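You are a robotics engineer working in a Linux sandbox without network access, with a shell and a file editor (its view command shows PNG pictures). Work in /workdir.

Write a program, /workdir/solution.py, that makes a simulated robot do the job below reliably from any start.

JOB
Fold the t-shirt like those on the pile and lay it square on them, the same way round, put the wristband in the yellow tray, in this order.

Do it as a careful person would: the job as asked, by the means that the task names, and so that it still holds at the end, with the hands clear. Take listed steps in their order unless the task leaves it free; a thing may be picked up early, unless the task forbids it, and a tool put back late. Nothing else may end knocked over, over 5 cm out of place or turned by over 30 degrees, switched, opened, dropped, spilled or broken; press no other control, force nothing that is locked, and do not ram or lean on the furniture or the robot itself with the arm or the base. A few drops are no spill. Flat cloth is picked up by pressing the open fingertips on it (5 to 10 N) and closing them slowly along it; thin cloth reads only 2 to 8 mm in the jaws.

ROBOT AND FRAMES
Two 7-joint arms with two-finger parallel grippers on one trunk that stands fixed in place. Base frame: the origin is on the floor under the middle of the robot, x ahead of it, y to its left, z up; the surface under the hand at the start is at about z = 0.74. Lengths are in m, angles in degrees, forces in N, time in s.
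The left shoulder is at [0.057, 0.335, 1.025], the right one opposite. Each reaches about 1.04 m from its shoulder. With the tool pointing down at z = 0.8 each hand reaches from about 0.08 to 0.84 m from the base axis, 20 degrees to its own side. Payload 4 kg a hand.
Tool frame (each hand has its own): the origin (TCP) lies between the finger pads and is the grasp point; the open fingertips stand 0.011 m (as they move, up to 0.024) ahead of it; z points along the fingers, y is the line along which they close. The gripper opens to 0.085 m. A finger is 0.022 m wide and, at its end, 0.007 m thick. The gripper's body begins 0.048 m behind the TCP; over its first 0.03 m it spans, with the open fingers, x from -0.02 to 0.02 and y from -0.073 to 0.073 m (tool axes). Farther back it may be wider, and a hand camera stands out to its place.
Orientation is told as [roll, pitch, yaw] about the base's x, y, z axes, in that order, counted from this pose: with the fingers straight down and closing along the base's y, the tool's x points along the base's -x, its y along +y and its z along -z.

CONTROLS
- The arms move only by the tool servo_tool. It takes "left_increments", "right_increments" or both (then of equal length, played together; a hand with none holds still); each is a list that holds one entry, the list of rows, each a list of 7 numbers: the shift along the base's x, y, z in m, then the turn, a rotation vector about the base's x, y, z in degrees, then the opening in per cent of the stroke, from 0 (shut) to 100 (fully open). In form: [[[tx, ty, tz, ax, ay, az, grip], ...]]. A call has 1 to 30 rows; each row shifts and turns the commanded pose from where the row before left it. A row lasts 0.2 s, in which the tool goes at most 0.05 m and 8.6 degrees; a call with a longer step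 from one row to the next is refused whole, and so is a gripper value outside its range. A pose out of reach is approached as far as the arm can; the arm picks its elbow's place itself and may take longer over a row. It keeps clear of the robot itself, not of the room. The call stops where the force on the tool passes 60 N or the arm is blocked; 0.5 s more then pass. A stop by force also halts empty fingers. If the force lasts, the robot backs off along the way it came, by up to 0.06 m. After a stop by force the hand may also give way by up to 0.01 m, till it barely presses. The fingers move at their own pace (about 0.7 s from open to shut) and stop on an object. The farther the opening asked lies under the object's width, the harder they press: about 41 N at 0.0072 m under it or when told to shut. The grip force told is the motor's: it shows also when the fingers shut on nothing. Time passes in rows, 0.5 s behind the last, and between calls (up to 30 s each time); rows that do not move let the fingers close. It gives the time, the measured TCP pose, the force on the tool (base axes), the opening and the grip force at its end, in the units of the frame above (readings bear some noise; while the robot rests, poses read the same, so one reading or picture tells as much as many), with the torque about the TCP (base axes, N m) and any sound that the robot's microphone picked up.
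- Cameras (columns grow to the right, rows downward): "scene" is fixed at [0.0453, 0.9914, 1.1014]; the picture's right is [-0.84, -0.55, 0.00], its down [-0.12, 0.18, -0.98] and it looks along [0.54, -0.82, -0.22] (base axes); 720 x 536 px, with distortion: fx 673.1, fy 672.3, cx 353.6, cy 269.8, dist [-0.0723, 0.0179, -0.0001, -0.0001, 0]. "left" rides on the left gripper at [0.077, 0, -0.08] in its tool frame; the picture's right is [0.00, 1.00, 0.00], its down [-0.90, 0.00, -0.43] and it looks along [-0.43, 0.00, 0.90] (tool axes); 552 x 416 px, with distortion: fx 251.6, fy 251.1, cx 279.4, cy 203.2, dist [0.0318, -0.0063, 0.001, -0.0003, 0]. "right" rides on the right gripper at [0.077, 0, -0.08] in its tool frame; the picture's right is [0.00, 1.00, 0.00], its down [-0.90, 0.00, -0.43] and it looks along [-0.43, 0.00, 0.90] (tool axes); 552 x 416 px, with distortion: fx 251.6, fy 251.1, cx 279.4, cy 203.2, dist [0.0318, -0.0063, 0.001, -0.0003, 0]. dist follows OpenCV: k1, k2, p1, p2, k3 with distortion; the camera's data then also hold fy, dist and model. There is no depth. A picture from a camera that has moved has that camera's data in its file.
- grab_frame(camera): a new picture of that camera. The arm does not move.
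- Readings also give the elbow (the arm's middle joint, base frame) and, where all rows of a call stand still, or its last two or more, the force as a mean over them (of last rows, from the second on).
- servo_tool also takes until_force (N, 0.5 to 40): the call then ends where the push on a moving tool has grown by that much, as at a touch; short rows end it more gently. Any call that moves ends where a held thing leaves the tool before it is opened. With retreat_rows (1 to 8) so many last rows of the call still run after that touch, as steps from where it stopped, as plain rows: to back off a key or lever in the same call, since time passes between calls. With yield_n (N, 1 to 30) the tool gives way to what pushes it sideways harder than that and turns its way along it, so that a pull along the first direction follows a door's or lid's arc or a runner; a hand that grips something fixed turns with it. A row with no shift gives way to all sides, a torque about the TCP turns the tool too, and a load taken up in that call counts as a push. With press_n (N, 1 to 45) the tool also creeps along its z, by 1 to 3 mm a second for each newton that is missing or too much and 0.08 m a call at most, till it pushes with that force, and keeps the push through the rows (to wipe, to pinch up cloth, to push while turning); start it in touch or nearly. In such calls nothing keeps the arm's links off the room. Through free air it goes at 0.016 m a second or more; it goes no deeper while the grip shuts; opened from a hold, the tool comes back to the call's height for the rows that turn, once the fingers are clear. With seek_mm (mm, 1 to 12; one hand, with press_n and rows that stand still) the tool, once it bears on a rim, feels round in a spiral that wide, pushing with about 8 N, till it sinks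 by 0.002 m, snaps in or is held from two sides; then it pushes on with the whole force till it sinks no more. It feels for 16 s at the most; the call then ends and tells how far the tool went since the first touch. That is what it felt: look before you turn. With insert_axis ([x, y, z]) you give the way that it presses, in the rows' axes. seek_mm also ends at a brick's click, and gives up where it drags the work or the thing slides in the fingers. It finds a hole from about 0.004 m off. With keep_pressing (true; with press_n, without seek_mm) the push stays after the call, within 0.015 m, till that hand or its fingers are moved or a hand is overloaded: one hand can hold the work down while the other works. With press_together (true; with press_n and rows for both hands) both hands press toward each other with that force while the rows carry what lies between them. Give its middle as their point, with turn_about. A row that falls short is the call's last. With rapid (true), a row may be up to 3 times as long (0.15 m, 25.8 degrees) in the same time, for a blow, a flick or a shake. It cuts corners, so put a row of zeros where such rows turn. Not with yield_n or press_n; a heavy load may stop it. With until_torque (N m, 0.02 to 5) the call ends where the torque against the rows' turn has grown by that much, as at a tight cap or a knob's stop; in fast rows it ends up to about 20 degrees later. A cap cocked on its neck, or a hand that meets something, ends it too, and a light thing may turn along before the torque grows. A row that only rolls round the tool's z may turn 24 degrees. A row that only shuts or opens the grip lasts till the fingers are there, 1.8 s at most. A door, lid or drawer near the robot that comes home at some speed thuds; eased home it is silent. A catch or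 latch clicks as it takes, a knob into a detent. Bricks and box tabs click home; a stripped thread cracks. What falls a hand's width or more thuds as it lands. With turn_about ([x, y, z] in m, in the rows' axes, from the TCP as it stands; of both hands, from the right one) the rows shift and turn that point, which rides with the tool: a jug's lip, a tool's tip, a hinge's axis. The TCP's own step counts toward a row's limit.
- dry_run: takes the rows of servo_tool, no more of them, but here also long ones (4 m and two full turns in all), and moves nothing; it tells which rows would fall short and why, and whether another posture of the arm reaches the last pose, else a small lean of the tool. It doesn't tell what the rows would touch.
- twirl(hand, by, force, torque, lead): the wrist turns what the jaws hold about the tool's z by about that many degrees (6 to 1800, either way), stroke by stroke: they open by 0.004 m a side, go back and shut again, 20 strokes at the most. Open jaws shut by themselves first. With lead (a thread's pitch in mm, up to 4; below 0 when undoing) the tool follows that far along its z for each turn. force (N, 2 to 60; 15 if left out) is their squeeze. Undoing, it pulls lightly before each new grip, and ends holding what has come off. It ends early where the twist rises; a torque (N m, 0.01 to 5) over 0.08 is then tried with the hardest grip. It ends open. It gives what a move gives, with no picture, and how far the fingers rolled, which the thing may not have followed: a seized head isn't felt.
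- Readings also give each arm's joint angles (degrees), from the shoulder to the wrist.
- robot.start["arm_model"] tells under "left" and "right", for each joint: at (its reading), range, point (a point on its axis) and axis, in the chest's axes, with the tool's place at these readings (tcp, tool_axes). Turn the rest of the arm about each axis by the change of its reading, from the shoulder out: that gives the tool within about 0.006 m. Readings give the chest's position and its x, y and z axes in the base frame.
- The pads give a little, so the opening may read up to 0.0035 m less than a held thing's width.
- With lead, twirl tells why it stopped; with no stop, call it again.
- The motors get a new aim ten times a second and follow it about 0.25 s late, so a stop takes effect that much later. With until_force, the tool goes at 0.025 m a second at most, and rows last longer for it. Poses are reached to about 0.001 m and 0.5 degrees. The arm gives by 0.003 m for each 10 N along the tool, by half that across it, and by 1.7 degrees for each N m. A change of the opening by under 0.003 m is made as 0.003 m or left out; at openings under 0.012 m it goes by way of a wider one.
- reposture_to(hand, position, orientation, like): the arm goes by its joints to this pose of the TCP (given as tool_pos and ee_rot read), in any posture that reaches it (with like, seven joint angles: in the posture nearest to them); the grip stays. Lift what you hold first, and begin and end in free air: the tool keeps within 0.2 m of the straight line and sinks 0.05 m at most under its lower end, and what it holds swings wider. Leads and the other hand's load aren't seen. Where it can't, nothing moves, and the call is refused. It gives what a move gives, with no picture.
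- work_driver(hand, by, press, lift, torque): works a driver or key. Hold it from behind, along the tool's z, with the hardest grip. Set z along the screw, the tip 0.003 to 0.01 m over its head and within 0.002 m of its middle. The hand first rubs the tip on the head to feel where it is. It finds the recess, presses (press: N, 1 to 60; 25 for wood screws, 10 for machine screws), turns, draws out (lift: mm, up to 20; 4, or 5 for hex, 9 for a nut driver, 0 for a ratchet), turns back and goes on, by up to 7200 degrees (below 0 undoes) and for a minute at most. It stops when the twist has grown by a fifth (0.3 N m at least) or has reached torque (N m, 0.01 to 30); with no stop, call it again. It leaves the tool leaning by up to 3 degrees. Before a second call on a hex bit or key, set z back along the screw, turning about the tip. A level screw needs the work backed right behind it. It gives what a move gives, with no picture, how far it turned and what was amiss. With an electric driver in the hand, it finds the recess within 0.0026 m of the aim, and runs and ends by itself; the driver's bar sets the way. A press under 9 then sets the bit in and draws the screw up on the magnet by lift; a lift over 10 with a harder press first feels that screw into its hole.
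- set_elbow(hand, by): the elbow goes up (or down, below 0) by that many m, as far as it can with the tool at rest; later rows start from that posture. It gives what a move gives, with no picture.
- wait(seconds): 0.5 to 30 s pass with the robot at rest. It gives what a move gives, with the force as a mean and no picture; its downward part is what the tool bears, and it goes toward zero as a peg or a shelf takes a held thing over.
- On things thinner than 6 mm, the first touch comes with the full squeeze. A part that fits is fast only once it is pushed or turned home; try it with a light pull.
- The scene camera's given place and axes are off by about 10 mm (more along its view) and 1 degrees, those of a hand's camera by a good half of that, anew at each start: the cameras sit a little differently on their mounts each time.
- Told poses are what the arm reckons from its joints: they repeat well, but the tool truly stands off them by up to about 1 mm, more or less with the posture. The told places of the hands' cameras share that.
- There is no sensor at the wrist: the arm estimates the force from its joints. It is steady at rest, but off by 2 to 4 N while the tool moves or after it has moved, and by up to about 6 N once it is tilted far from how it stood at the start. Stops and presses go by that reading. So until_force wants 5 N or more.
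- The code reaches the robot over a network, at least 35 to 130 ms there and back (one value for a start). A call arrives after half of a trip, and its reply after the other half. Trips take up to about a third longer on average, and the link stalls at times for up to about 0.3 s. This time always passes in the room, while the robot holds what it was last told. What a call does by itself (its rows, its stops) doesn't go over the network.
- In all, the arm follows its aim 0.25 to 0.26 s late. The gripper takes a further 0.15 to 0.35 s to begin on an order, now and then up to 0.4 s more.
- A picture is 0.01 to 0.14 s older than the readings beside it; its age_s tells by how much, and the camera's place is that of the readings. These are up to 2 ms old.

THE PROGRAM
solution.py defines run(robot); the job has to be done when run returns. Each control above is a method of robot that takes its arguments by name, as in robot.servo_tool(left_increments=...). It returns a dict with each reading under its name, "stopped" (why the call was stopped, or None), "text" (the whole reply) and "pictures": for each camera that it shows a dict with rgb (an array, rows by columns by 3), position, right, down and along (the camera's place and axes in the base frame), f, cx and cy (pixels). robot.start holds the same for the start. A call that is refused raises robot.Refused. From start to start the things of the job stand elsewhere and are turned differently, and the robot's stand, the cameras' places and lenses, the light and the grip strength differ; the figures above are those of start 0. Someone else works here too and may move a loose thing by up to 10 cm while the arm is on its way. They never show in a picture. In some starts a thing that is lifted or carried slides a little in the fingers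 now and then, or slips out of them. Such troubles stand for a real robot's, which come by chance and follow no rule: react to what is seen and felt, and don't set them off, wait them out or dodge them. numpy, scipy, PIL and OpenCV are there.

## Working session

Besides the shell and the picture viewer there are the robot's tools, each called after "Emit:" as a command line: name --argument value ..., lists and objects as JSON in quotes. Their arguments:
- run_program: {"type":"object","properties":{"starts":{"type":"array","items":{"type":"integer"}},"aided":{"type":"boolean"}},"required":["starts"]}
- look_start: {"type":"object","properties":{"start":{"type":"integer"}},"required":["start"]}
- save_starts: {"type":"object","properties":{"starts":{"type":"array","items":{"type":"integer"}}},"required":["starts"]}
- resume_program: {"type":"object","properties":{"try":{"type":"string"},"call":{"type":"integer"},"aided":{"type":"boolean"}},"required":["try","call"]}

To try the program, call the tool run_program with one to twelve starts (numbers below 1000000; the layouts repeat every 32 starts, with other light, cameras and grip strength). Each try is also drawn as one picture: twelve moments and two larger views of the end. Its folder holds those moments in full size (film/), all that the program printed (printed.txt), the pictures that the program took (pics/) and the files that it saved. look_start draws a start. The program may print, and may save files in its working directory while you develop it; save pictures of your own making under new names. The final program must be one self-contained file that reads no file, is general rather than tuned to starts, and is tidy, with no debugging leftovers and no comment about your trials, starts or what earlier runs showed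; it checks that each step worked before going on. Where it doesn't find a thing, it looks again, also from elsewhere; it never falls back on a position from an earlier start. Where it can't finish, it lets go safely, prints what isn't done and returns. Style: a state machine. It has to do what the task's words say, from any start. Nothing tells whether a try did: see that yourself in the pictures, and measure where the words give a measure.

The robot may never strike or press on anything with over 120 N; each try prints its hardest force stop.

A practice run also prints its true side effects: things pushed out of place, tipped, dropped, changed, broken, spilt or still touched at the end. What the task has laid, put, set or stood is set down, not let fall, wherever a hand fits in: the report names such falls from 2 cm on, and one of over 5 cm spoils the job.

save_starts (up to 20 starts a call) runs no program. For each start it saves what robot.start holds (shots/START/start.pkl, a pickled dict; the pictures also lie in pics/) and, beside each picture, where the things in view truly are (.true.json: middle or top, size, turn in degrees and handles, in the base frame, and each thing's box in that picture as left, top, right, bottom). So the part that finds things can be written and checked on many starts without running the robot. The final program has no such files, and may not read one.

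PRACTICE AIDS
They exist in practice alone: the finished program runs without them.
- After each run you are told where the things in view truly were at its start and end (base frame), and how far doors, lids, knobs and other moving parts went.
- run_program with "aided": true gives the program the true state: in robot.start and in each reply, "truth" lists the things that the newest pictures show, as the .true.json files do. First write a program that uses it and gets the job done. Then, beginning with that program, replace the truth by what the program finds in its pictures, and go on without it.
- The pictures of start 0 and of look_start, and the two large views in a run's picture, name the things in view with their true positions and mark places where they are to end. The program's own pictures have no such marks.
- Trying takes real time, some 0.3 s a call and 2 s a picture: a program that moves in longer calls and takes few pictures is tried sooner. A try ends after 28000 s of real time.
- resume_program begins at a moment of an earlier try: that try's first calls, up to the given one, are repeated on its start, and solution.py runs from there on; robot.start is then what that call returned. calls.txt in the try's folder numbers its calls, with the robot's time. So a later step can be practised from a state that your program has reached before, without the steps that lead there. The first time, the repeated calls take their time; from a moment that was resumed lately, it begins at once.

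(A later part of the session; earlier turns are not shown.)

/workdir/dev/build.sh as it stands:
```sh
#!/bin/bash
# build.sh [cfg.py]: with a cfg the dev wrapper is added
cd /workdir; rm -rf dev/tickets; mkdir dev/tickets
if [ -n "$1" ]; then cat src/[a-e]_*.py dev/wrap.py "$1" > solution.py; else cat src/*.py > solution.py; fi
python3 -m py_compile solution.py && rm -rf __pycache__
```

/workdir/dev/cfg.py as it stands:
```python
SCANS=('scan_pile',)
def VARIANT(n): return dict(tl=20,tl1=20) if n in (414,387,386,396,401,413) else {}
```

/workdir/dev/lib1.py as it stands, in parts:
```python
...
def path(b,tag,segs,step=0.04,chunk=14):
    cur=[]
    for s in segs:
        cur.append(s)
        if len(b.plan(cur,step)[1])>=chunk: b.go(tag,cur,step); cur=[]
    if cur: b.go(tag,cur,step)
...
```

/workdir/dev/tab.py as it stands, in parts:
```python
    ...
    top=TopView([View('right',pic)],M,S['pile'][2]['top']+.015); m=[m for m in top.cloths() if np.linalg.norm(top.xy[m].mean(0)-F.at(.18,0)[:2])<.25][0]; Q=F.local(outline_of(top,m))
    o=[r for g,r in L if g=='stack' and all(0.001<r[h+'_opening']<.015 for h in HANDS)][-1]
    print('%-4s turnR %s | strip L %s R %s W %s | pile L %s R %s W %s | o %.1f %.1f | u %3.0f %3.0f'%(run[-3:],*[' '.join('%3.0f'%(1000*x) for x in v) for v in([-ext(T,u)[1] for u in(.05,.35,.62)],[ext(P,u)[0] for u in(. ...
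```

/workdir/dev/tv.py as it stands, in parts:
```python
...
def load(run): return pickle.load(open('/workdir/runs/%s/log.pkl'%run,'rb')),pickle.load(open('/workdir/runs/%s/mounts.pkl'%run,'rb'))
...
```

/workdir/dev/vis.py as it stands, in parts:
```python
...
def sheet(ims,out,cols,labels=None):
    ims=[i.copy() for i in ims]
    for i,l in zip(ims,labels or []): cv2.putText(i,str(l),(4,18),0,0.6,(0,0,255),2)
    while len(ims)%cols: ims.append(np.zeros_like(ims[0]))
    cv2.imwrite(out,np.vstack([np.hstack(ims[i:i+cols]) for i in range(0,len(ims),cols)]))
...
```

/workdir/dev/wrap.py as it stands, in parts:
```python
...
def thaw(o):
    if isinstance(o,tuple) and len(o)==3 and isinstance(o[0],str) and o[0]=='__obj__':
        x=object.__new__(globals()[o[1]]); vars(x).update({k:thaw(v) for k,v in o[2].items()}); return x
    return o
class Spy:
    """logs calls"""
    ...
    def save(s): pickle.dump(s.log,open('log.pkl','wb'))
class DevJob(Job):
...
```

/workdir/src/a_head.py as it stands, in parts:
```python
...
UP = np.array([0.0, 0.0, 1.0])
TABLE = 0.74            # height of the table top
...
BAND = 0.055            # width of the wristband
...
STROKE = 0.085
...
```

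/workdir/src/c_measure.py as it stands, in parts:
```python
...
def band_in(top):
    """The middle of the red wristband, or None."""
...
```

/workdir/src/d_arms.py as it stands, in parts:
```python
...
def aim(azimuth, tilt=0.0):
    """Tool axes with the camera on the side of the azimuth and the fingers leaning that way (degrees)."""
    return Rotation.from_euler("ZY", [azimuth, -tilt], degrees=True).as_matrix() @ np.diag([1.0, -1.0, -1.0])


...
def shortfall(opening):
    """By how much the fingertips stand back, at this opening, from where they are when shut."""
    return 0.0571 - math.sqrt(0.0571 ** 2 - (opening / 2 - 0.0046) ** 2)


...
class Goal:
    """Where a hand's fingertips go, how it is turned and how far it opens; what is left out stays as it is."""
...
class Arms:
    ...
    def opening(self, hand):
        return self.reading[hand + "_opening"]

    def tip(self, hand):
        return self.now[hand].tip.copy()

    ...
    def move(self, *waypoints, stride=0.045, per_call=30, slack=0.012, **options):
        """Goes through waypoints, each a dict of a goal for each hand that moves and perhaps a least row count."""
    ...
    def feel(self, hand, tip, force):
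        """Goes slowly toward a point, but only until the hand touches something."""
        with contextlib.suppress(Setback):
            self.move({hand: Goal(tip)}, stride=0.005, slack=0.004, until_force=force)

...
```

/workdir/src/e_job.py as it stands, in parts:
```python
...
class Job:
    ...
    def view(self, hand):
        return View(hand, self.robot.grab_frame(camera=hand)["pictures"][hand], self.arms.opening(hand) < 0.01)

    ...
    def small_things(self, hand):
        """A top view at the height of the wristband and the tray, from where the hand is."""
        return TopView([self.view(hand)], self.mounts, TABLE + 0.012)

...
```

View /workdir/view/hm.png

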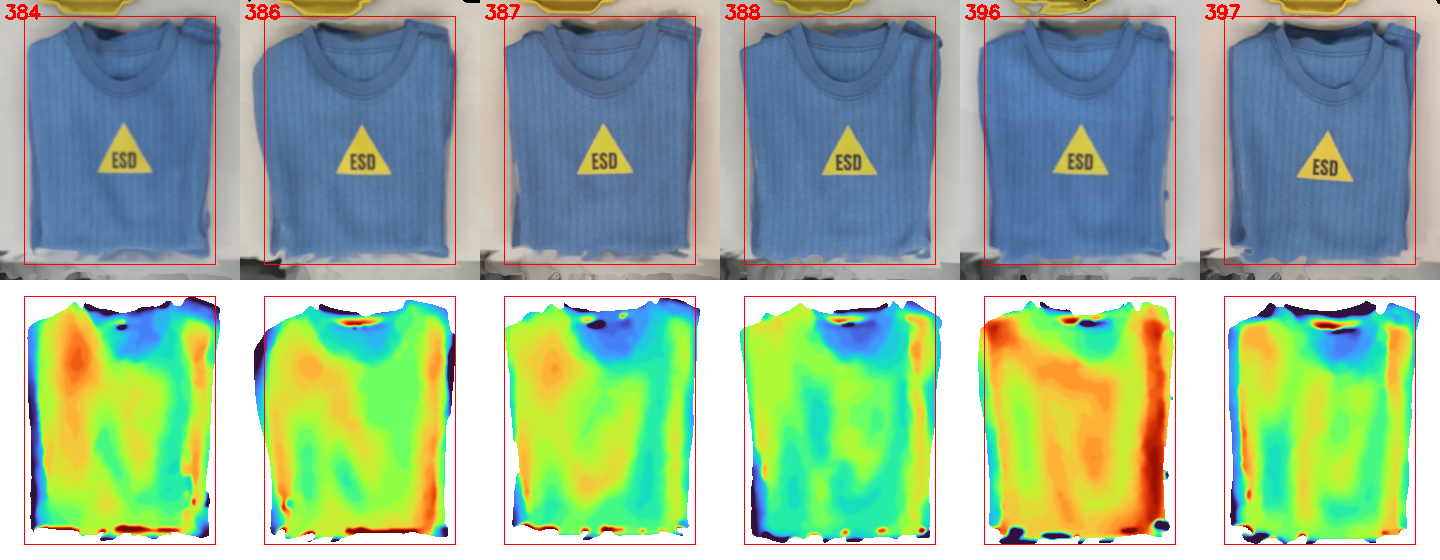

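View /workdir/view/hm2.png

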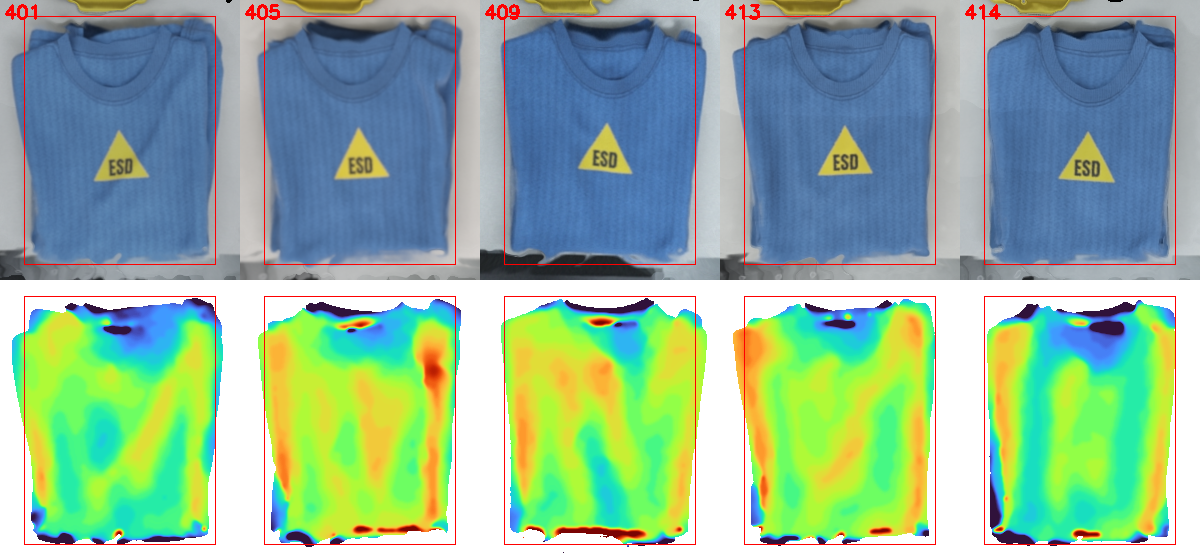

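```bash
cd /workdir && sed -i "s/if g=='stack' and all(0.001<r\[h+'_opening'\]<.015 for h in HANDS)/if g=='stack' and all(0.001<r.get(h+'_opening',0)<.015 for h in HANDS)/" dev/tab.py; R=$(cd runs; ls -d 021_*); python3 dev/tab.py $R; grep -A200 'INSPECT -> STACK' runs/021_start390/trace.txt | head -60
```

```text
384  turnR 137 121 109 | strip L 138 131 136 R 139 124 111 W 277 255 247 | pile L 133 132 139 R 132 138 149 W 264 270 288 | o 6.0 7.2 | u   5   5
386  turnR 126 113 113 | strip L 131 128 132 R 134 118 106 W 265 247 239 | pile L 131 148 152 R 130 130 137 W 261 278 289 | o 6.3 7.6 | u  -3   4
387  turnR 142 122 109 | strip L 140 132 132 R 139 123 109 W 278 254 241 | pile L 130 135 147 R 133 141 147 W 262 276 294 | o 7.6 8.1 | u   3   6
388  turnR 138 122 121 | strip L 139 134 141 R 140 126 108 W 279 260 249 | pile L 133 137 155 R 137 143 153 W 271 280 308 | o 6.4 6.8 | u  -3   2
396  turnR 142 129 115 | strip L 142 129 127 R 136 131 121 W 278 260 249 | pile L 131 140 152 R 133 136 144 W 264 276 296 | o 5.9 7.0 | u  -4   3
397  turnR 141 128 113 | strip L 138 132 129 R 137 131 118 W 275 263 246 | pile L 132 134 138 R 133 139 145 W 265 273 283 | o 6.7 6.7 | u  -5  -4
401  turnR 138 120 121 | strip L 139 133 138 R 146 128 112 W 285 261 250 | pile L 132 149 165 R 135 143 155 W 266 292 320 | o 6.1 6.8 | u  -2   1
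405  turnR 131 123 109 | strip L 138 131 133 R 137 125 112 W 275 257 245 | pile L 132 141 156 R 132 141 152 W 264 282 308 | o 6.6 6.6 | u  -5   3
409  turnR 145 132 124 | strip L 143 137 131 R 145 138 126 W 287 275 257 | pile L 134 139 153 R 138 151 165 W 272 290 318 | o 6.4 6.8 | u -12   1
413  turnR 144 123 115 | strip L 135 131 136 R 139 128 113 W 274 258 249 | pile L 133 144 167 R 134 138 144 W 266 282 312 | o 6.0 7.2 | u  -4   3
414  turnR 137 122 109 | strip L 140 129 131 R 140 124 110 W 280 253 241 | pile L 132 135 143 R 134 140 149 W 266 274 292 | o 7.6 7.2 | u  -4  -0
== INSPECT -> STACK call 62 stray 0.0000 top 0.7734 
#63/63 stack n=8 t=121.5 wall=578  
     r [0.3983, -0.4444, 1.2236] F [-1.4, 0.1, 0.0] o 0.0 17.6 [-31   1  -8  74  -4  96  22]
#65/65 stack n=3 t=123.6 wall=582  
     r [0.3971, -0.5735, 1.2242] F [1.5, 0.7, -0.3] o 0.0 18.5 [-41  10   1  64  -7  99  39]
#67/67 stack n=8 t=127.0 wall=587  
     l [0.5005, 0.2493, 1.1242] F [0.0, -0.6, -1.0] o 0.0 17.8 [ -6  20 -25  69   8  92 -18]
     r [0.5003, -0.2517, 1.1242] F [-1.3, 1.5, -0.8] o 0.0 18.0 [ -3  20 -19  69   6  92 -16]
#68/68 stack n=1 t=128.6 wall=589  
     l [0.5, 0.2505, 1.1244] F [0.2, -0.8, -0.8] o 0.0 17.8 [ -6  20 -25  70   8  92 -17]
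     r [0.5001, -0.2506, 1.1245] F [-1.5, 0.8, -1.4] o 0.0 17.4 [ -2  20 -19  69   6  92 -16]
#69/69 stack n=11 t=131.4 wall=594  
     l [0.6124, -0.0366, 0.8628] F [0.3, 3.8, 1.4] o 0.0 18.3 [ 22  63 -37  45  33  80  44]
     r [0.6069, -0.1869, 0.8628] F [-2.8, -4.0, -1.5] o 0.0 18.3 [  16   44    2   76   -2   60 -105]
#72/72 stack n=2 t=132.9 wall=601  
     l [0.6119, -0.0377, 0.7788] F [-1.0, 2.6, 0.8] o 0.0653 0.2 [ 21  68 -37  49  36  72  42]
     r [0.6075, -0.1875, 0.779] F [-1.1, -2.9, -0.5] o 0.0631 0.0 [  16   50    2   80   -3   49 -104]
#73/73 stack n=10 t=137.6 wall=696  
     l [0.6139, -0.0384, 0.7692] F [-1.0, 3.8, 8.0] o 0.0089 21.3 [ 21  68 -37  51  36  69  41]
     r [0.6091, -0.1864, 0.7693] F [-1.5, -4.7, 9.3] o 0.0084 16.3 [  15   51    2   80   -3   47 -104]
#74/74 stack n=1 t=138.4 wall=719  
     l [0.6123, -0.0376, 0.792] F [0.2, 2.3, -1.7] o 0.0076 18.4 [ 21  67 -37  50  35  72  42]
     r [0.6068, -0.1865, 0.7916] F [-2.8, -2.4, -1.6] o 0.0076 14.1 [  16   49    3   80   -3   50 -104]
#75/75 stack n=10 t=141.0 wall=790  
     l [0.6055, -0.0299, 1.1536] F [0.2, -2.3, -2.0] o 0.0076 18.7 [ 25  46 -40  25  32 100  50]
     r [0.6069, -0.19, 1.1557] F [-0.8, 3.0, -1.2] o 0.0076 13.8 [  15   40    4   28   -3  112 -105]
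#76/76 stack n=13 t=144.3 wall=848  
     l [0.6326, -0.1855, 1.1543] F [-0.2, -1.6, -1.6] o 0.0076 18.1 [ 26  46 -44  38  32  65  37]
     r [0.6389, -0.3484, 1.1561] F [-1.7, 3.9, -1.1] o 0.0076 14.5 [  2  35   6  38  -1 100 -88]
#77/77 stack n=12 t=147.4 wall=913  
     l [0.6582, -0.3315, 1.1499] F [-0.6, -1.7, -1.8] o 0.0076 18.1 [ 34  52 -38  43  36  32  24]
     r [0.6688, -0.4948, 1.1554] F [-0.7, 5.0, -0.2] o 0.0076 14.5 [-12  37   7  35  -2  93 -73]
#78/78 stack n=12 t=151.2 wall=998  
     l [0.6878, -0.4828, 1.1183] F [-0.9, -3.6, -0.1] o 0.0076 18.3 [ 57  75  28  23   4 -12  -1]
     r [0.6982, -0.6403, 1.155] F [-1.7, 6.1, -3.2] o 0.0076 14.2 [-25  46   6  22  -6  90 -60]
#79/79 stack n=1 t=152.5 wall=1028 stopped in row 1 (left hand): the arm was blocked; the commanded pose is now the measured one 
     l [0.6879, -0.4828, 1.1213] F [-0.7, -3.2, -0.2] o 0.0076 18.2 [ 57  75  28  23   2 -12   1]
     r [0.6971, -0.6392, 1.1542] F [-0.6, 3.2, -2.3] o 0.0076 14.3 [-25  45   6  23  -5  90 -60]
#81/81 stack n=7 t=155.9 wall=1105  
     l [0.6884, -0.4818, 0.8539] F [-1.4, -1.0, -1.0] o 0.0076 18.9 [55 94 27 13 -1 -8  3]
     r [0.6976, -0.6395, 0.8734] F [0.0, 3.2, -0.7] o 0.0076 13.8 [-24  48   5  70  -7  39 -57]
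#82/82 stack n=22 t=158.4 wall=1146  left hand out of reach, approached as far as the arm can: row 8 (row 8: joint 4 at its end (1 is at the shoulder); short by 0.005 m and 0.0 degrees)
     l [0.6878, -0.4807, 0.8245] F [-1.0, -2.7, 2.3] o 0.0076 17.7 [ 52 100  27   1   2  -1   0]
#83/83 stack n=22 t=160.6 wall=1179 stopped in row 8 (right hand): the force on the tool changed by as much as was asked; the commanded pose now lies on the row's line, as far along as the tool got 
     r [0.6977, -0.6389, 0.8458] F [-2.1, 3.4, -1.4] o 0.0076 14.3 [-24  50   5  72  -7  36 -56]
#84/84 stack n=3 t=162.2 wall=1196  
     l [0.6872, -0.48, 0.8231] F [-1.3, 0.5, 0.8] o 0.0324 0.0 [53 99 27  5  1 -2  1]
     r [0.6975, -0.6395, 0.8458] F [-1.0, -0.5, -0.4] o 0.0324 0.0 [-24  50   5  72  -7  36 -56]
#85/85 stack n=2 t=164.1 wall=1213  
     l [0.6872, -0.4811, 0.907] F [-1.3, -0.1, 1.4] o 0.0324 0.1 [ 56  88  26  22   1 -12   2]
     r [0.6976, -0.6402, 0.9207] F [-0.5, 0.0, -0.1] o 0.0324 0.1 [-23  45   6  67  -7  46 -57]
== STACK -> INSPECT call 85 stray 0.0000 top 0.7720 
#86/86 tuck_side n=-1 t=170.3 wall=1224  
     l [0.5001, 0.25, 1.1241] F [-0.8, -0.8, -0.2] o 0.0324 0.2 [ -2  20 -19  69   6  92 -16]
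#87/87 tuck_side n=-1 t=174.2 wall=1228  
     r [0.4999, -0.2507, 1.1241] F [-0.6, 0.0, -2.4] o 0.0329 0.1 [ -2  20 -18  69   6  92 -15]
#88/88 tuck_side n=1 t=175.5 wall=1230  
     l [0.5001, 0.2499, 1.1242] F [-1.0, -0.9, -0.1] o 0.0 17.4 [ -2  20 -19  69   6  92 -16]
     r [0.5007, -0.2495, 1.1239] F [-1.0, -1.1, -2.1] o 0.0 17.5 [ -1  20 -18  69   6  92 -15]
#89/89 tuck_side n=6 t=178.1 wall=1234  
```

```bash
cd /workdir && for s in 384 409; do echo "--- $s"; grep -A300 'FIND_BAND -> TAKE_BAND' runs/021_start$s/trace.txt | grep -v '^==.*FIND' | paste -s | sed 's/\t     / /g; s/\t/\n/g' | grep -v 'find_band' | sed -E 's/ wall=[0-9]+//; s/; the commanded pose[^[]*( [lr] \[)/\1/; s/\[[ 0-9-]+\]$//; s/ +/ /g' | cut -c1-190 | head -62; done
```

```text
--- 384
#111/111 take_band n=1 t=179.4 r [0.4998, -0.2494, 1.1244] F [0.7, 1.0, -1.1] o 0.0 25.5 
#112/112 take_band n=1 t=180.1 r [0.4998, -0.2494, 1.1244] F [0.8, 1.1, -1.0] o 0.0 25.3 
#113/113 take_band n=6 t=182.0 l [0.6565, 0.4594, 0.9035] F [0.2, 0.4, -0.7] o 0.0852 0.0 
#115/115 take_band n=2 t=183.3 l [0.6622, 0.4574, 0.8144] F [0.3, 0.1, -0.5] o 0.0852 0.0 
#117/117 take_band n=1 t=184.3 l [0.6652, 0.4569, 0.7892] F [0.8, -0.8, -0.7] o 0.0852 0.0 
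#118/118 take_band n=5 t=185.9 l [0.6659, 0.4572, 0.7641] F [0.1, 0.1, 0.8] o 0.0852 0.1 
#119/119 take_band n=6 t=189.6 l [0.6651, 0.4569, 0.7648] F [0.3, 0.9, 0.7] o 0.0447 10.8 
#120/120 take_band n=1 t=190.5 l [0.665, 0.4566, 0.779] F [1.4, 0.4, 0.0] o 0.0447 10.3 
== TAKE_BAND -> RELAY_BAND call 120 stray 0.0000 top 0.7755 0.8017
#121/121 relay_band n=16 t=194.2 l [0.558, 0.0008, 0.7788] F [1.1, 0.3, -1.0] o 0.0447 10.5 
#122/122 relay_band n=4 t=195.6 l [0.558, 0.0006, 0.7648] F [-2.1, 1.5, 3.5] o 0.0447 11.3 
#123/123 relay_band n=8 t=198.9 l [0.5582, 0.0012, 0.9034] F [-0.1, 0.7, 0.5] o 0.0711 0.1 
== RELAY_BAND -> TAKE_BAND call 123 stray 0.0000 top 0.7755 0.8017
#124/124 take_band n=1 t=199.6 l [0.5578, 0.0002, 0.9246] F [1.0, 0.5, -1.2] o 0.0711 0.0 
#125/125 take_band n=8 t=201.8 l [0.4992, 0.2504, 1.1245] F [1.2, 1.0, -0.3] o 0.0 26.5 
#126/126 take_band n=1 t=202.6 l [0.4995, 0.2494, 1.1242] F [1.2, 0.4, -0.1] o 0.0 26.6 
#127/127 take_band n=8 t=204.8 r [0.5487, -0.0069, 0.9032] F [0.4, 1.4, -1.8] o 0.0852 0.0 
#129/129 take_band n=3 t=206.3 r [0.5573, -0.0077, 0.8142] F [-2.2, 2.1, 2.2] o 0.0852 0.0 
#131/131 take_band n=1 t=207.3 r [0.5603, -0.0053, 0.7895] F [-0.5, 1.2, -0.7] o 0.0852 0.0 
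#132/132 take_band n=5 t=209.1 r [0.5601, -0.0057, 0.7645] F [-0.7, 1.6, 1.0] o 0.0852 0.1 
#133/133 take_band n=6 t=212.5 r [0.5601, -0.0057, 0.764] F [-0.8, 2.7, 0.5] o 0.0459 14.2 
#134/134 take_band n=1 t=214.7 stopped in row 1 (right hand): the held thing left the tool r [0.5604, -0.0056, 0.7823] F [0.3, -0.1, 2.3] o 0.042 0.0 
#136/136 take_band n=4 t=217.8 r [0.5607, -0.0055, 0.9236] F [-0.5, 0.6, -1.1] o 0.042 0.1 
#145/145 take_band n=1 t=231.1 l [0.4996, 0.2504, 1.1252] F [0.5, 0.6, -0.2] o 0.0 26.1 
#146/146 take_band n=1 t=231.9 l [0.4996, 0.2504, 1.1252] F [0.6, 0.6, -0.1] o 0.0 26.1 
#147/147 take_band n=6 t=234.4 r [0.553, -0.0114, 0.9039] F [-0.7, 1.7, 0.7] o 0.0852 0.1 
#149/149 take_band n=2 t=235.6 r [0.5585, -0.0102, 0.8146] F [2.1, 0.9, 0.5] o 0.0852 0.1 
#151/151 take_band n=1 t=237.3 r [0.5613, -0.0083, 0.7879] F [-0.6, -0.2, -2.6] o 0.0852 0.1 
#152/152 take_band n=5 t=239.6 r [0.561, -0.0079, 0.7645] F [-1.5, 0.0, -0.2] o 0.0852 0.1 
#153/153 take_band n=6 t=243.2 stopped in row 6 (right hand): the held thing left the tool r [0.5614, -0.007, 0.7648] F [0.2, -0.3, -0.1] o 0.0459 17.4 
#155/155 take_band n=4 t=246.3 r [0.5613, -0.0068, 0.9234] F [-0.2, 1.8, -0.6] o 0.042 0.1 
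#164/164 take_band n=1 t=256.7 l [0.4994, 0.2507, 1.1244] F [-0.3, 0.6, -0.5] o 0.0 26.8 
#165/165 take_band n=1 t=257.4 l [0.4995, 0.2507, 1.1244] F [-0.3, 0.6, -0.6] o 0.0 25.9 
#166/166 take_band n=6 t=260.0 r [0.5557, -0.011, 0.9054] F [-1.9, 1.1, -1.5] o 0.0852 0.0 
#168/168 take_band n=2 t=261.8 r [0.5605, -0.0095, 0.8151] F [-0.2, 0.6, -0.2] o 0.0852 0.1 
#170/170 take_band n=1 t=262.9 r [0.5634, -0.0071, 0.7896] F [-0.1, 1.6, 1.0] o 0.0852 0.1 
#171/171 take_band n=5 t=264.5 r [0.5634, -0.007, 0.7645] F [-1.0, 0.9, 1.1] o 0.0852 0.0 
#172/172 take_band n=6 t=267.4 r [0.5637, -0.0066, 0.7665] F [-1.3, 0.9, 4.1] o 0.0384 18.3 
#173/173 take_band n=6 t=270.3 r [0.563, -0.0071, 0.7646] F [0.1, 0.5, 0.4] o 0.0372 23.2 
#174/174 take_band n=1 t=271.0 r [0.5627, -0.0073, 0.7798] F [-0.7, 2.3, 0.2] o 0.0372 23.3 
== TAKE_BAND -> PUT_BAND call 174 stray 0.0000 top 0.7755 0.8017
#175/175 put_band n=1 t=271.8 r [0.5628, -0.0075, 0.8025] F [0.0, 0.1, -0.6] o 0.0372 23.2 
#176/176 put_band n=11 t=274.6 r [0.6954, -0.2925, 0.8024] F [-0.8, 3.3, -1.0] o 0.0372 22.7 
#177/177 put_band n=6 t=276.3 r [0.6961, -0.46, 0.8022] F [0.2, -0.4, 0.2] o 0.0372 22.5 
#179/179 put_band n=2 t=277.4 r [0.6956, -0.4611, 0.8533] F [-1.0, 0.2, -1.8] o 0.0372 23.2 
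#181/181 put_band n=18 t=281.8 r [0.6962, -0.4605, 0.7683] F [-1.2, 1.9, 2.2] o 0.0372 22.8 
#182/182 put_band n=8 t=284.9 r [0.6948, -0.4606, 0.9074] F [0.9, 1.2, -1.4] o 0.0717 0.1 
== PUT_BAND -> CHECK_TRAY call 182 stray 0.0000 top 0.7755 0.8017
#183/183 check_tray n=3 t=286.8 r [0.6431, -0.45, 1.0022] F [1.0, 0.0, 0.2] o 0.0 26.1 
== CHECK_TRAY -> DONE call 184 stray 0.0000 top 0.7755 0.8017
#186/186 check_tray n=7 t=290.2 l [0.4997, 0.2491, 1.1243] F [1.0, 0.8, -1.0] o 0.0 26.6 [ -2 20 -19 69 6 92 -16] r [0.4999, -0.2498, 1.1245] F [-1.9, 0.0, -0.9] o 0.0 26.2 
#187/187 check_tray n=1 t=290.9 l [0.4998, 0.2491, 1.1243] F [1.0, 0.8, -1.1] o 0.0 26.2 [ -2 20 -19 69 6 92 -16] r [0.4999, -0.2499, 1.1245] F [-1.8, 0.0, -1.0] o 0.0 26.3 
--- 409
#112/112 take_band n=1 t=179.3 r [0.5005, -0.25, 1.1242] F [0.8, 1.5, 0.2] o 0.0 34.5 
#113/113 take_band n=1 t=180.2 r [0.5005, -0.25, 1.1242] F [0.9, 1.6, 0.0] o 0.0 34.5 
#114/114 take_band n=6 t=182.8 l [0.6955, 0.5994, 0.9048] F [0.0, 0.1, -0.8] o 0.0847 0.0 
#116/116 take_band n=2 t=184.0 l [0.7041, 0.6045, 0.817] F [-1.2, -0.1, -0.5] o 0.0847 0.0 
#118/118 take_band n=1 t=185.1 l [0.7091, 0.606, 0.7933] F [0.6, 1.2, -0.7] o 0.0847 0.3 
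#119/119 take_band n=5 t=186.7 l [0.7085, 0.6057, 0.7654] F [1.9, 0.7, 0.5] o 0.0847 0.0 
#120/120 take_band n=6 t=189.5 l [0.7077, 0.6062, 0.7671] F [1.7, 1.5, 2.4] o 0.044 6.6 
#121/121 take_band n=1 t=190.5 l [0.707, 0.6052, 0.7797] F [1.0, 0.6, -0.4] o 0.044 6.3 
== TAKE_BAND -> RELAY_BAND call 121 stray 0.0000 top 0.7730 0.8039
#122/122 relay_band n=21 t=193.1 stopped in row 11 (left hand): the held thing left the tool l [0.635, 0.3165, 0.7803] F [1.6, 1.6, -0.9] o 0.042 0.0 
#124/124 relay_band n=4 t=196.3 l [0.635, 0.3164, 0.9225] F [1.1, 0.4, -0.2] o 0.042 0.0 
#133/133 take_band n=1 t=205.1 r [0.4998, -0.2501, 1.1246] F [2.5, -0.2, -0.7] o 0.0 34.0 
#134/134 take_band n=1 t=205.9 r [0.4998, -0.2501, 1.1245] F [2.4, -0.3, -0.6] o 0.0 34.0 
#135/135 take_band n=6 t=208.5 l [0.6439, 0.3703, 0.9037] F [0.2, 1.0, -0.1] o 0.0851 0.0 
#137/137 take_band n=2 t=210.5 l [0.645, 0.3678, 0.8142] F [1.0, 1.0, -0.4] o 0.0851 0.1 
#139/139 take_band n=1 t=211.6 l [0.6438, 0.3681, 0.7891] F [1.5, 1.2, -1.2] o 0.0851 0.0 
#140/140 take_band n=5 t=213.3 l [0.6437, 0.3686, 0.7636] F [1.3, -0.3, 1.5] o 0.0851 0.1 
#141/141 take_band n=6 t=215.5 l [0.6437, 0.3686, 0.7638] F [1.4, 0.5, 1.5] o 0.042 0.2 
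#142/142 take_band n=6 t=217.9 l [0.6437, 0.3687, 0.7639] F [0.9, -0.2, 1.7] o 0.0312 0.0 
#143/143 take_band n=6 t=220.3 l [0.6436, 0.369, 0.7645] F [0.8, 0.3, 0.6] o 0.02 0.9 
#144/144 take_band n=6 t=222.5 l [0.6436, 0.3688, 0.7644] F [1.1, 0.2, 1.3] o 0.0141 22.7 
#145/145 take_band n=1 t=223.3 l [0.6431, 0.3686, 0.7783] F [2.1, 1.3, -0.9] o 0.0141 22.3 
== TAKE_BAND -> RELAY_BAND call 145 stray 0.0000 top 0.7730 0.8039
#146/146 relay_band n=13 t=226.6 l [0.5589, 0.0019, 0.7789] F [1.2, 0.9, 0.2] o 0.0141 21.6 
#147/147 relay_band n=4 t=228.3 stopped in row 4 (left hand): the force on the tool changed by as much as was asked l [0.5586, 0.0014, 0.7647] F [0.9, 2.6, 1.5] o 0.0141 21.5 
#148/148 relay_band n=8 t=231.4 l [0.5584, 0.0021, 0.9047] F [1.3, 1.7, -1.2] o 0.0715 0.1 
== RELAY_BAND -> TAKE_BAND call 148 stray 0.0000 top 0.7730 0.8039
#149/149 take_band n=8 t=233.9 l [0.5002, 0.2501, 1.1253] F [0.9, 1.8, 0.0] o 0.0 34.6 
#150/150 take_band n=1 t=234.7 l [0.5001, 0.2504, 1.1245] F [0.8, 2.2, 0.8] o 0.0 34.5 
#151/151 take_band n=8 t=237.1 r [0.5484, -0.0073, 0.9034] F [1.4, 2.1, -0.4] o 0.0851 0.1 
#153/153 take_band n=1 t=238.2 r [0.5543, -0.0165, 0.9042] F [-0.2, 1.4, 0.7] o 0.0851 0.0 
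#155/155 take_band n=2 t=239.7 r [0.5607, -0.0124, 0.8142] F [1.1, 1.0, -1.3] o 0.0851 0.0 
#157/157 take_band n=1 t=240.8 r [0.5587, -0.0137, 0.7899] F [1.1, 1.3, 0.5] o 0.0851 0.0 
#158/158 take_band n=5 t=242.4 r [0.5587, -0.0145, 0.7644] F [1.2, 1.0, -1.5] o 0.0851 0.0 
#159/159 take_band n=6 t=245.2 r [0.5587, -0.0135, 0.7643] F [1.4, 1.9, -0.8] o 0.0425 0.0 
#160/160 take_band n=6 t=247.2 r [0.5583, -0.014, 0.7653] F [-0.2, 1.6, 2.2] o 0.0304 0.1 
#161/161 take_band n=6 t=249.6 r [0.5592, -0.0146, 0.7672] F [-0.7, -1.4, 6.4] o 0.0235 11.8 
#162/162 take_band n=1 t=250.5 stopped in row 1 (right hand): the held thing left the tool r [0.5581, -0.0146, 0.7792] F [0.8, 3.0, -0.3] o 0.02 1.0 
#164/164 take_band n=4 t=253.3 r [0.558, -0.0143, 0.9252] F [0.5, 1.8, 0.1] o 0.02 0.0 
#173/173 take_band n=1 t=262.2 l [0.4998, 0.2495, 1.1244] F [1.0, 0.8, -0.8] o 0.0 34.4 
#174/174 take_band n=1 t=263.1 l [0.4998, 0.2495, 1.1243] F [1.0, 0.7, -0.9] o 0.0 34.0 
#175/175 take_band n=6 t=265.0 r [0.5728, -0.0201, 0.9034] F [0.5, 1.0, -1.7] o 0.0851 0.1 
#177/177 take_band n=2 t=266.4 r [0.5719, -0.0223, 0.814] F [1.1, 0.9, 0.1] o 0.0851 0.0 
#179/179 take_band n=1 t=267.5 r [0.5712, -0.0218, 0.7901] F [0.8, 1.1, 0.3] o 0.0851 0.0 
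#180/180 take_band n=5 t=269.1 r [0.5712, -0.0218, 0.7645] F [1.1, 1.2, -0.3] o 0.0851 0.0 
#181/181 take_band n=6 t=272.0 r [0.5713, -0.0219, 0.7646] F [-0.4, 1.1, 1.2] o 0.0425 0.0 
#182/182 take_band n=6 t=273.9 r [0.5716, -0.022, 0.7656] F [1.1, 0.5, 1.7] o 0.0297 2.9 
#183/183 take_band n=6 t=276.9 r [0.5715, -0.0217, 0.7675] F [0.2, -0.7, 6.3] o 0.0235 9.6 
#184/184 take_band n=1 t=277.9 r [0.5702, -0.0226, 0.7789] F [0.0, 1.3, -0.6] o 0.0224 8.5 
== TAKE_BAND -> PUT_BAND call 184 stray 0.0000 top 0.7730 0.8039
#185/185 put_band n=1 t=278.7 r [0.5704, -0.0224, 0.8026] F [0.1, 2.3, -0.5] o 0.0229 8.2 
#186/186 put_band n=5 t=280.3 r [0.6451, -0.1426, 0.8027] F [-0.5, 1.4, -1.1] o 0.0229 8.0 
#187/187 put_band n=6 t=282.1 r [0.6452, -0.3111, 0.8021] F [-0.4, 1.2, -1.1] o 0.0229 8.5 
#189/189 put_band n=8 t=284.9 stopped in row 8 (right hand): the force on the tool changed by as much as was asked r [0.6458, -0.3109, 0.7731] F [-0.4, 0.1, 1.9] o 0.0224 7.4 
#190/190 put_band n=8 t=287.9 r [0.6453, -0.3112, 0.913] F [1.8, 0.4, -1.0] o 0.0708 0.1 
== PUT_BAND -> CHECK_TRAY call 190 stray 0.0000 top 0.7730 0.8039
#191/191 check_tray n=3 t=289.1 r [0.59, -0.3138, 1.003] F [0.7, 0.7, 0.2] o 0.0 33.0 
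== CHECK_TRAY -> DONE call 192 stray 0.0000 top 0.7730 0.8039
#194/194 check_tray n=4 t=291.9 l [0.5002, 0.2498, 1.1241] F [2.3, 0.8, -0.4] o 0.0 34.9 [ 5 19 -8 69 3 92 -13] r [0.5, -0.2502, 1.1246] F [2.6, 1.2, -0.2] o 0.0 33.7 
#195/195 check_tray n=1 t=292.8 l [0.5001, 0.2498, 1.1242] F [2.1, 0.8, -0.2] o 0.0 34.8 [ 5 19 -8 69 3 92 -13] r [0.4999, -0.25, 1.1248] F [2.0, 0.6, -1.7] o 0.0 33.4 
```

```bash
cd /workdir && cat > dev/bp.py <<'EOF'
"""bp.py out cols tags runs: band pictures, cropped round the band"""
import sys,pickle,cv2,numpy as np; sys.path.insert(0,'/workdir/dev')
from vis import sheet
ims=[];lab=[]
for run in sys.argv[4:]:
    L=pickle.load(open('/workdir/runs/%s/log.pkl'%run,'rb'))
    for i,(t,r) in enumerate(L):
        if t in sys.argv[3].split(',') and r.get('pictures') and 'time_s' in r:
            for c,p in list(r['pictures'].items()):
                if c=='scene' or p['position'][2]>0.96+0.15*(t=='check_tray'): continue
                im=p['rgb'].astype(int); m=(im[...,0]-im[...,1]>50)&(im[...,0]-im[...,2]>50)
                if m.sum()<50: continue
                y,x=np.nonzero(m); cx,cy=int(np.clip(x.mean(),130,422)),int(np.clip(y.mean(),110,306))
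                ims.append(np.ascontiguousarray(p['rgb'][cy-110:cy+110,cx-130:cx+130,::-1])); lab.append('%s #%d %s'%(run[-3:],i,t[:4]+c[0]))
sheet(ims,sys.argv[1],int(sys.argv[2]),lab)
EOF
python3 dev/bp.py view/b.png 6 take_band,put_band,check_tray 021_start384 021_start409 021_start396 021_start387
```

```text
Traceback (most recent call last):
  File "/workdir/dev/bp.py", line 15, in <module>
    sheet(ims,sys.argv[1],int(sys.argv[2]),lab)
    ~~~~~^^^^^^^^^^^^^^^^^^^^^^^^^^^^^^^^^^^^^^
  File "/workdir/dev/vis.py", line 28, in sheet
    cv2.imwrite(out,np.vstack([np.hstack(ims[i:i+cols]) for i in range(0,len(ims),cols)]))
                    ~~~~~~~~~^^^^^^^^^^^^^^^^^^^^^^^^^^^^^^^^^^^^^^^^^^^^^^^^^^^^^^^^^^^^
ValueError: need at least one array to concatenate
```

View /workdir/view/b.png

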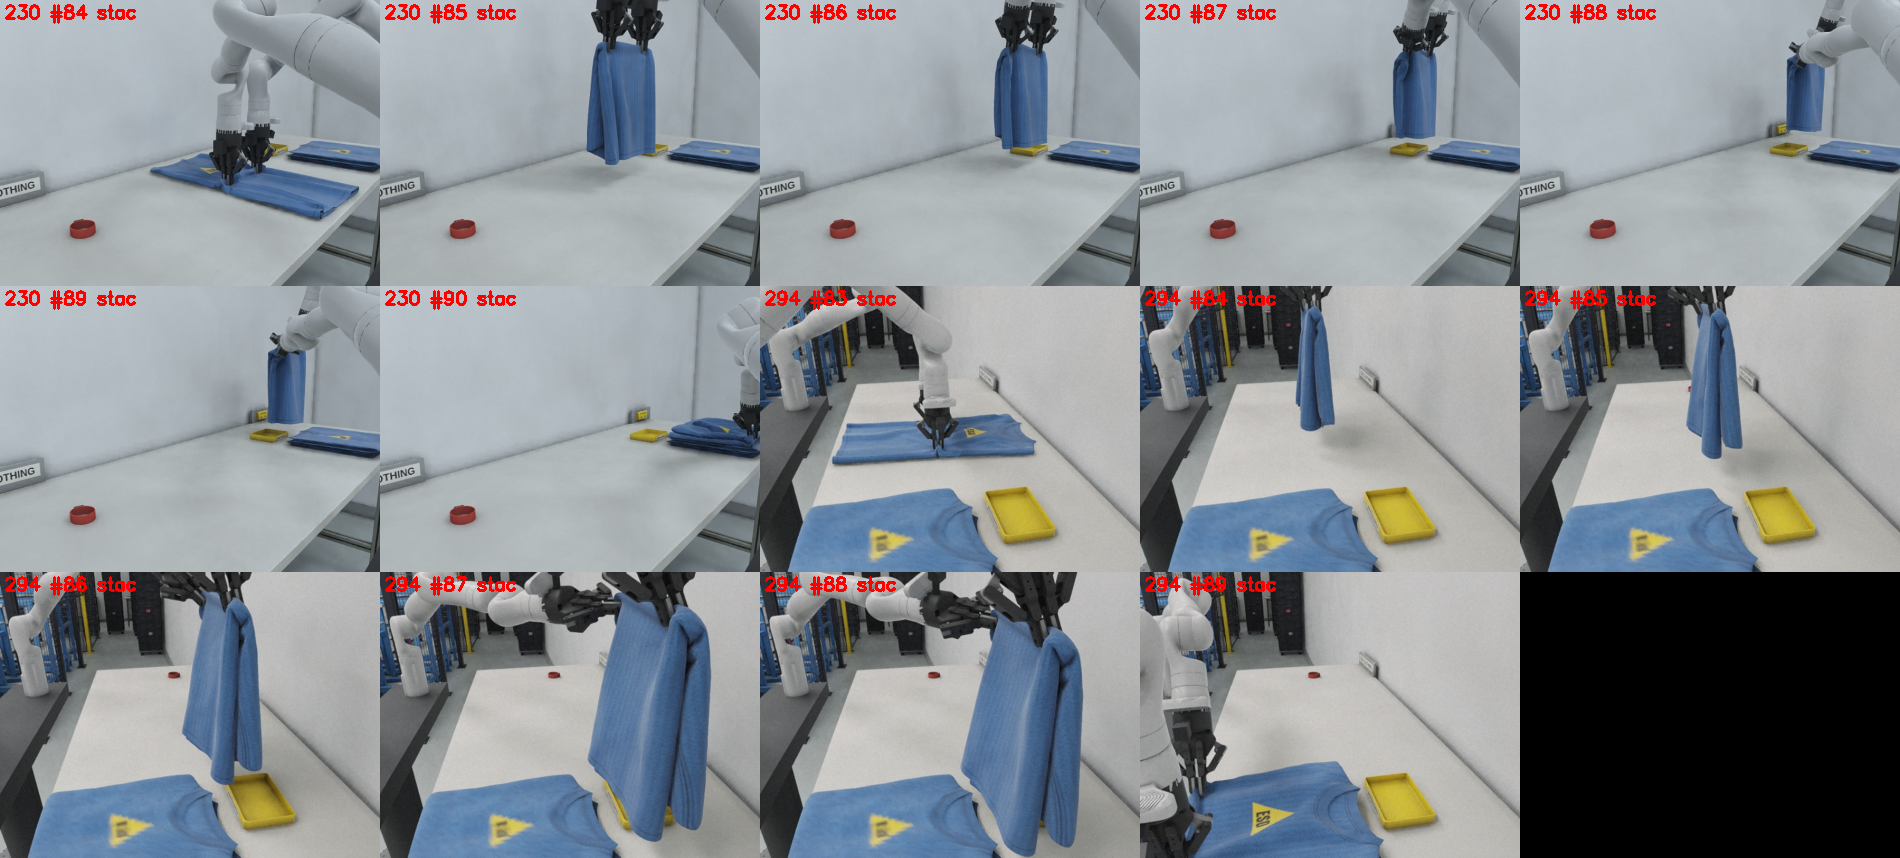

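```bash
cd /workdir && sed -i "s/ and 'time_s' in r//" dev/bp.py && python3 dev/bp.py view/b.png 6 take_band,put_band,check_tray 021_start384 021_start409 021_start396 021_start387
```

```text
(no output)
```

View /workdir/view/b.png

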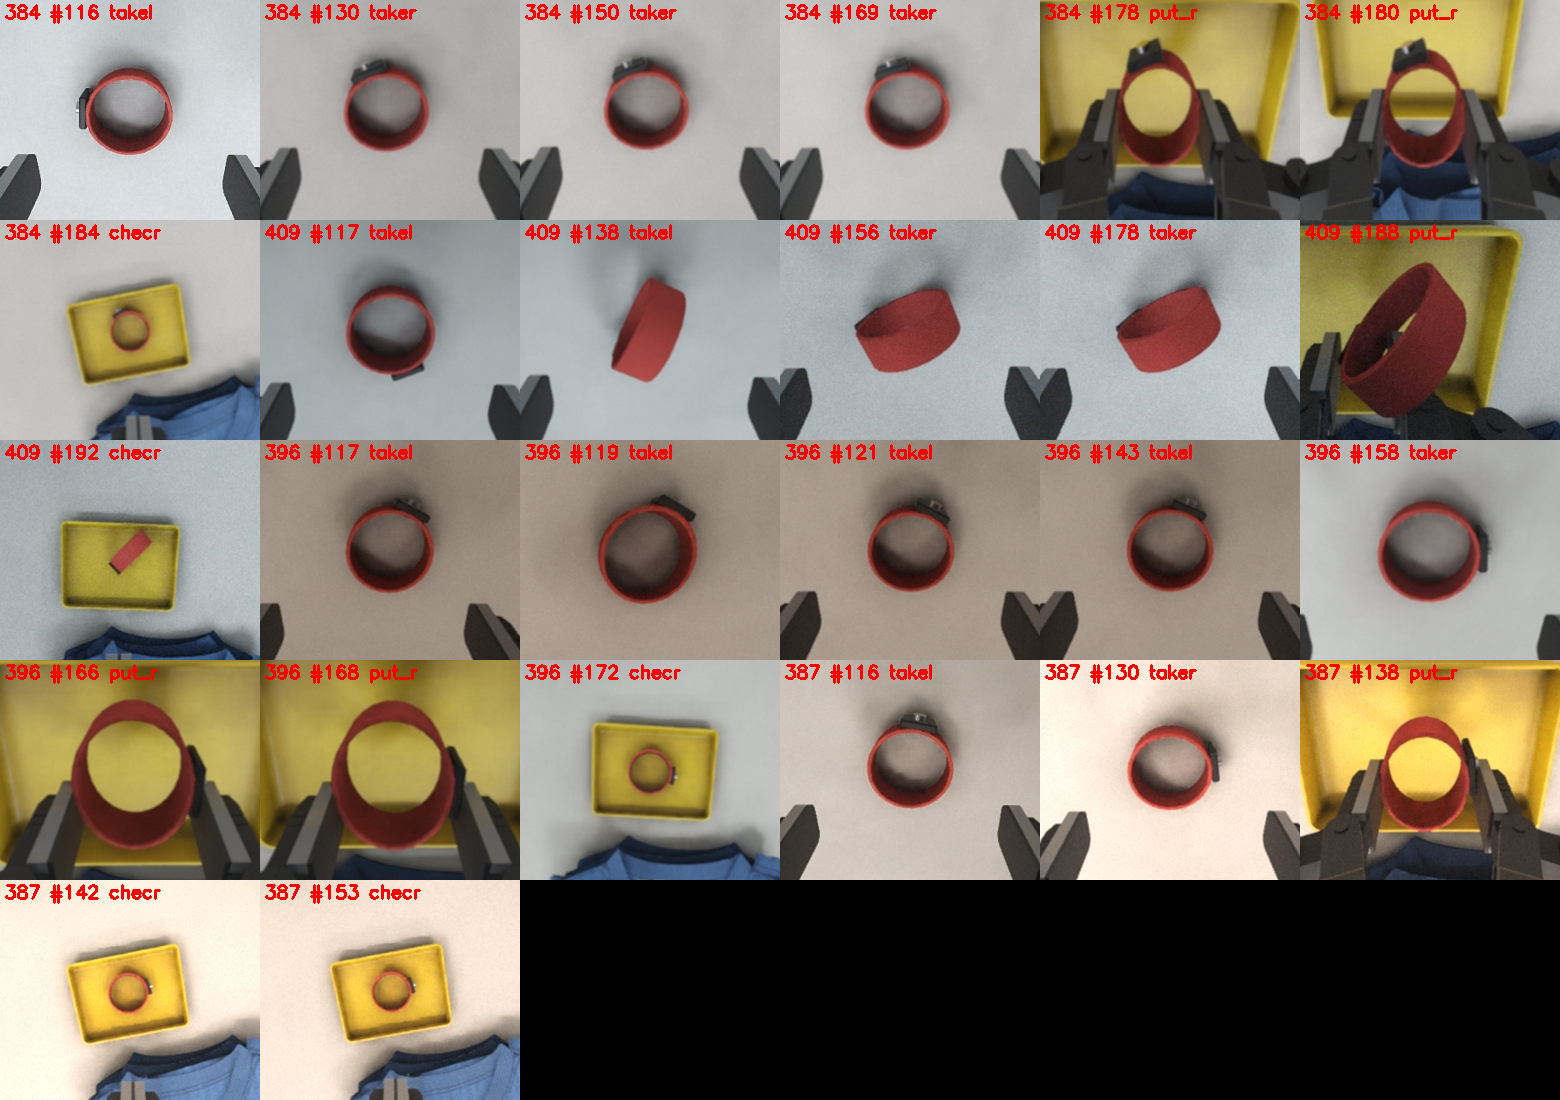

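```bash
cd /workdir && sed -n 120,130p runs/021_start384/calls.txt | cut -c1-150; cat > dev/cfg_band.py <<'EOF'
def load(job,path):
    vars(job).update({k:thaw(v) for k,v in pickle.load(open(path,'rb')).items()})
def run(robot):
    spy=Spy(robot); job=DevJob(spy); load(job,'/workdir/runs/021_start384/state_relay_band.pkl'); arms=job.arms; h='right'; spy.tag='take_band'
    def rd(): return '%.4f/%.0f'%(arms.opening(h),arms.reading[h+'_finger_force'])
    def locate(az):
        axes=aim(az,5)
        for d in(0.14,0.06):
            arms.move({h:Goal(np.append(job.band,TABLE+.004)-d*axes[:,2],axes,STROKE)}); job.band=band_in(job.small_things(h))
        return axes
    def mv(*w,**k):
        try: arms.move(*w,**k); return ''
        except Setback as e: return ' !'+str(e)[20:70]
    def shake():
        p=arms.tip(h); s=mv({h:Goal(p+.02*UP)})+' up '+rd(); job.view(h)
        s+=mv({h:Goal(p+[0,.05,.02])},{h:Goal(p+[0,0,.02])},stride=.03)+' back '+rd(); arms.feel(h,p,6); return s
    try:
        for az,seq in((30,(.052,.049,.046,.043,.040,.037,.034,.030,.025)),(-10,(.052,.049,.046,.043,.040,.037,.034,.030,.025)),(30,(.048,)),(30,(.042,)),(30,(.042,)),(30,(.036,)),(0,(.042,)),(0,(.036,)),(30,(.02,))):
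            axes=locate(az); g=np.append(job.band,TABLE+.005)+shortfall(BAND)*axes[:,2]; arms.move({h:Goal(g+.025*UP)}); arms.feel(h,g,8); s='az %d band %s:'%(az,job.band.round(3))
            for o in seq: s+=mv({'rows':4 if o==seq[0] else 1,h:Goal(opening=o)},{'rows':2,h:Goal()})+' %.0f>'%(1000*o)+rd()
            s+=shake(); arms.move({'rows':3,h:Goal(opening=.075)},{h:Goal()},{h:Goal(arms.tip(h)+.1*UP)}); print(s)
        for az,side in((30,1),(30,-1),(0,1)):
            axes=locate(az); g=np.append(job.band,TABLE+.004)+side*.026*axes[:,1]; arms.move({h:Goal(g+.04*UP,opening=.028)}); arms.feel(h,g,8); s='wall az %d band %s z %.3f:'%(az,job.band.round(3),arms.tip(h)[2])
            s+=mv({'rows':4,h:Goal(opening=0)},{'rows':2,h:Goal()})+' '+rd()
            s+=shake(); arms.move({'rows':3,h:Goal(opening=.025)},{h:Goal()},{h:Goal(arms.tip(h)+.1*UP)}); print(s)
        locate(0); print(job.band)
    except Exception: print(traceback.format_exc()[-600:])
    spy.save()
EOF
dev/build.sh dev/cfg_band.py
```

```text
120 190.5 s servo_tool
121 194.2 s servo_tool
122 195.6 s servo_tool
123 198.9 s servo_tool
124 199.6 s servo_tool
125 201.8 s servo_tool
126 202.6 s servo_tool
127 204.8 s servo_tool
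128 204.8 s grab_frame
129 206.3 s servo_tool
130 206.3 s grab_frame
```

Emit:
resume_program --try "021_start384" --call 126

```text
start 384: the program ran to its end; ended at 414 s after 164 calls; force stops 0; side effects: none; picture: runs/022_start384/film.png
truly, at the start (base frame, m): blue antistatic t-shirt middle [0.6, 0.02, 0.742], its own corners (two of the hem, then the upper outer ends) [[0.233, -0.229, 0.742], [0.233, 0.269, 0.741], [0.783, 0.382, 0.742], [0.782, -0.342, 0.741]], the middle of its top edge [0.913, 0.02, 0.742], 100% lying open; wristband middle [0.669, 0.464, 0.75], turned -173.0 degrees; yellow tray top [0.695, -0.46, 0.744], turned -90.0 degrees; folded blue t-shirt middle [0.427, -0.516, 0.769], turned -89.0 degrees
truly, at the end (base frame, m): blue antistatic t-shirt middle [0.423, -0.524, 0.793], its own corners (two of the hem, then the upper outer ends) [[0.583, -0.462, 0.8], [0.614, -0.611, 0.776], [0.497, -0.554, 0.784], [0.5, -0.56, 0.795]], the middle of its top edge [0.578, -0.513, 0.786], 26% lying open; wristband middle [0.587, -0.056, 0.75], turned 141.0 degrees; yellow tray top [0.695, -0.46, 0.744], turned -90.0 degrees; yellow tray middle [0.695, -0.46, 0.752], turned -90.0 degrees
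az 30 band [ 0.562 -0.005]: 52>0.0519/1 !stopped in row 3 (right hand): the held thing left 49>0.0501/2 !stopped in row 3 (right hand): the held thing left 46>0.0477/3 43>0.0417/0 40>0.0423/9 37>0.0405/14 34>0.0387/19 30>0.0372/27 25>0.0372/28 up 0.0372/27 back 0.0372/27
az -10 band [ 0.564 -0.005]: 52>0.0531/3 49>0.0501/6 46>0.0477/2 43>0.0456/12 40>0.0441/16 37>0.0423/22 34>0.0408/29 30>0.0408/29 25>0.0408/29 up 0.0408/29 back 0.0408/29
az 30 band [ 0.565 -0.009]: !stopped in row 6 (right hand): the held thing left 48>0.0483/10 !stopped in row 1 (right hand): the held thing left up 0.0489/0 back 0.0489/0
az 30 band [ 0.565 -0.011]: 42>0.0423/0 up 0.0420/0 back 0.0423/0
az 30 band [ 0.583 -0.05 ]: 42>0.0441/11 up 0.0441/6 back 0.0441/6
az 30 band [ 0.585 -0.05 ]: 36>0.0396/13 up 0.0393/14 back 0.0393/14
az 0 band [ 0.586 -0.05 ]: 42>0.0447/4 up 0.0441/6 back 0.0435/6
az 0 band [ 0.588 -0.05 ]: 36>0.0393/14 up 0.0393/14 back 0.0393/14
az 30 band [ 0.589 -0.052]: 20>0.0357/31 up 0.0357/31 back 0.0357/30
wall az 30 band [ 0.59  -0.052] z 0.744: 0.0033/29 up 0.0033/29 back 0.0033/29
wall az 30 band [ 0.589 -0.055] z 0.744: 0.0033/29 up 0.0033/29 back 0.0033/28
wall az 0 band [ 0.587 -0.054] z 0.744: 0.0033/29 up 0.0033/30 back 0.0033/29
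[ 0.58526433 -0.05609459]
```

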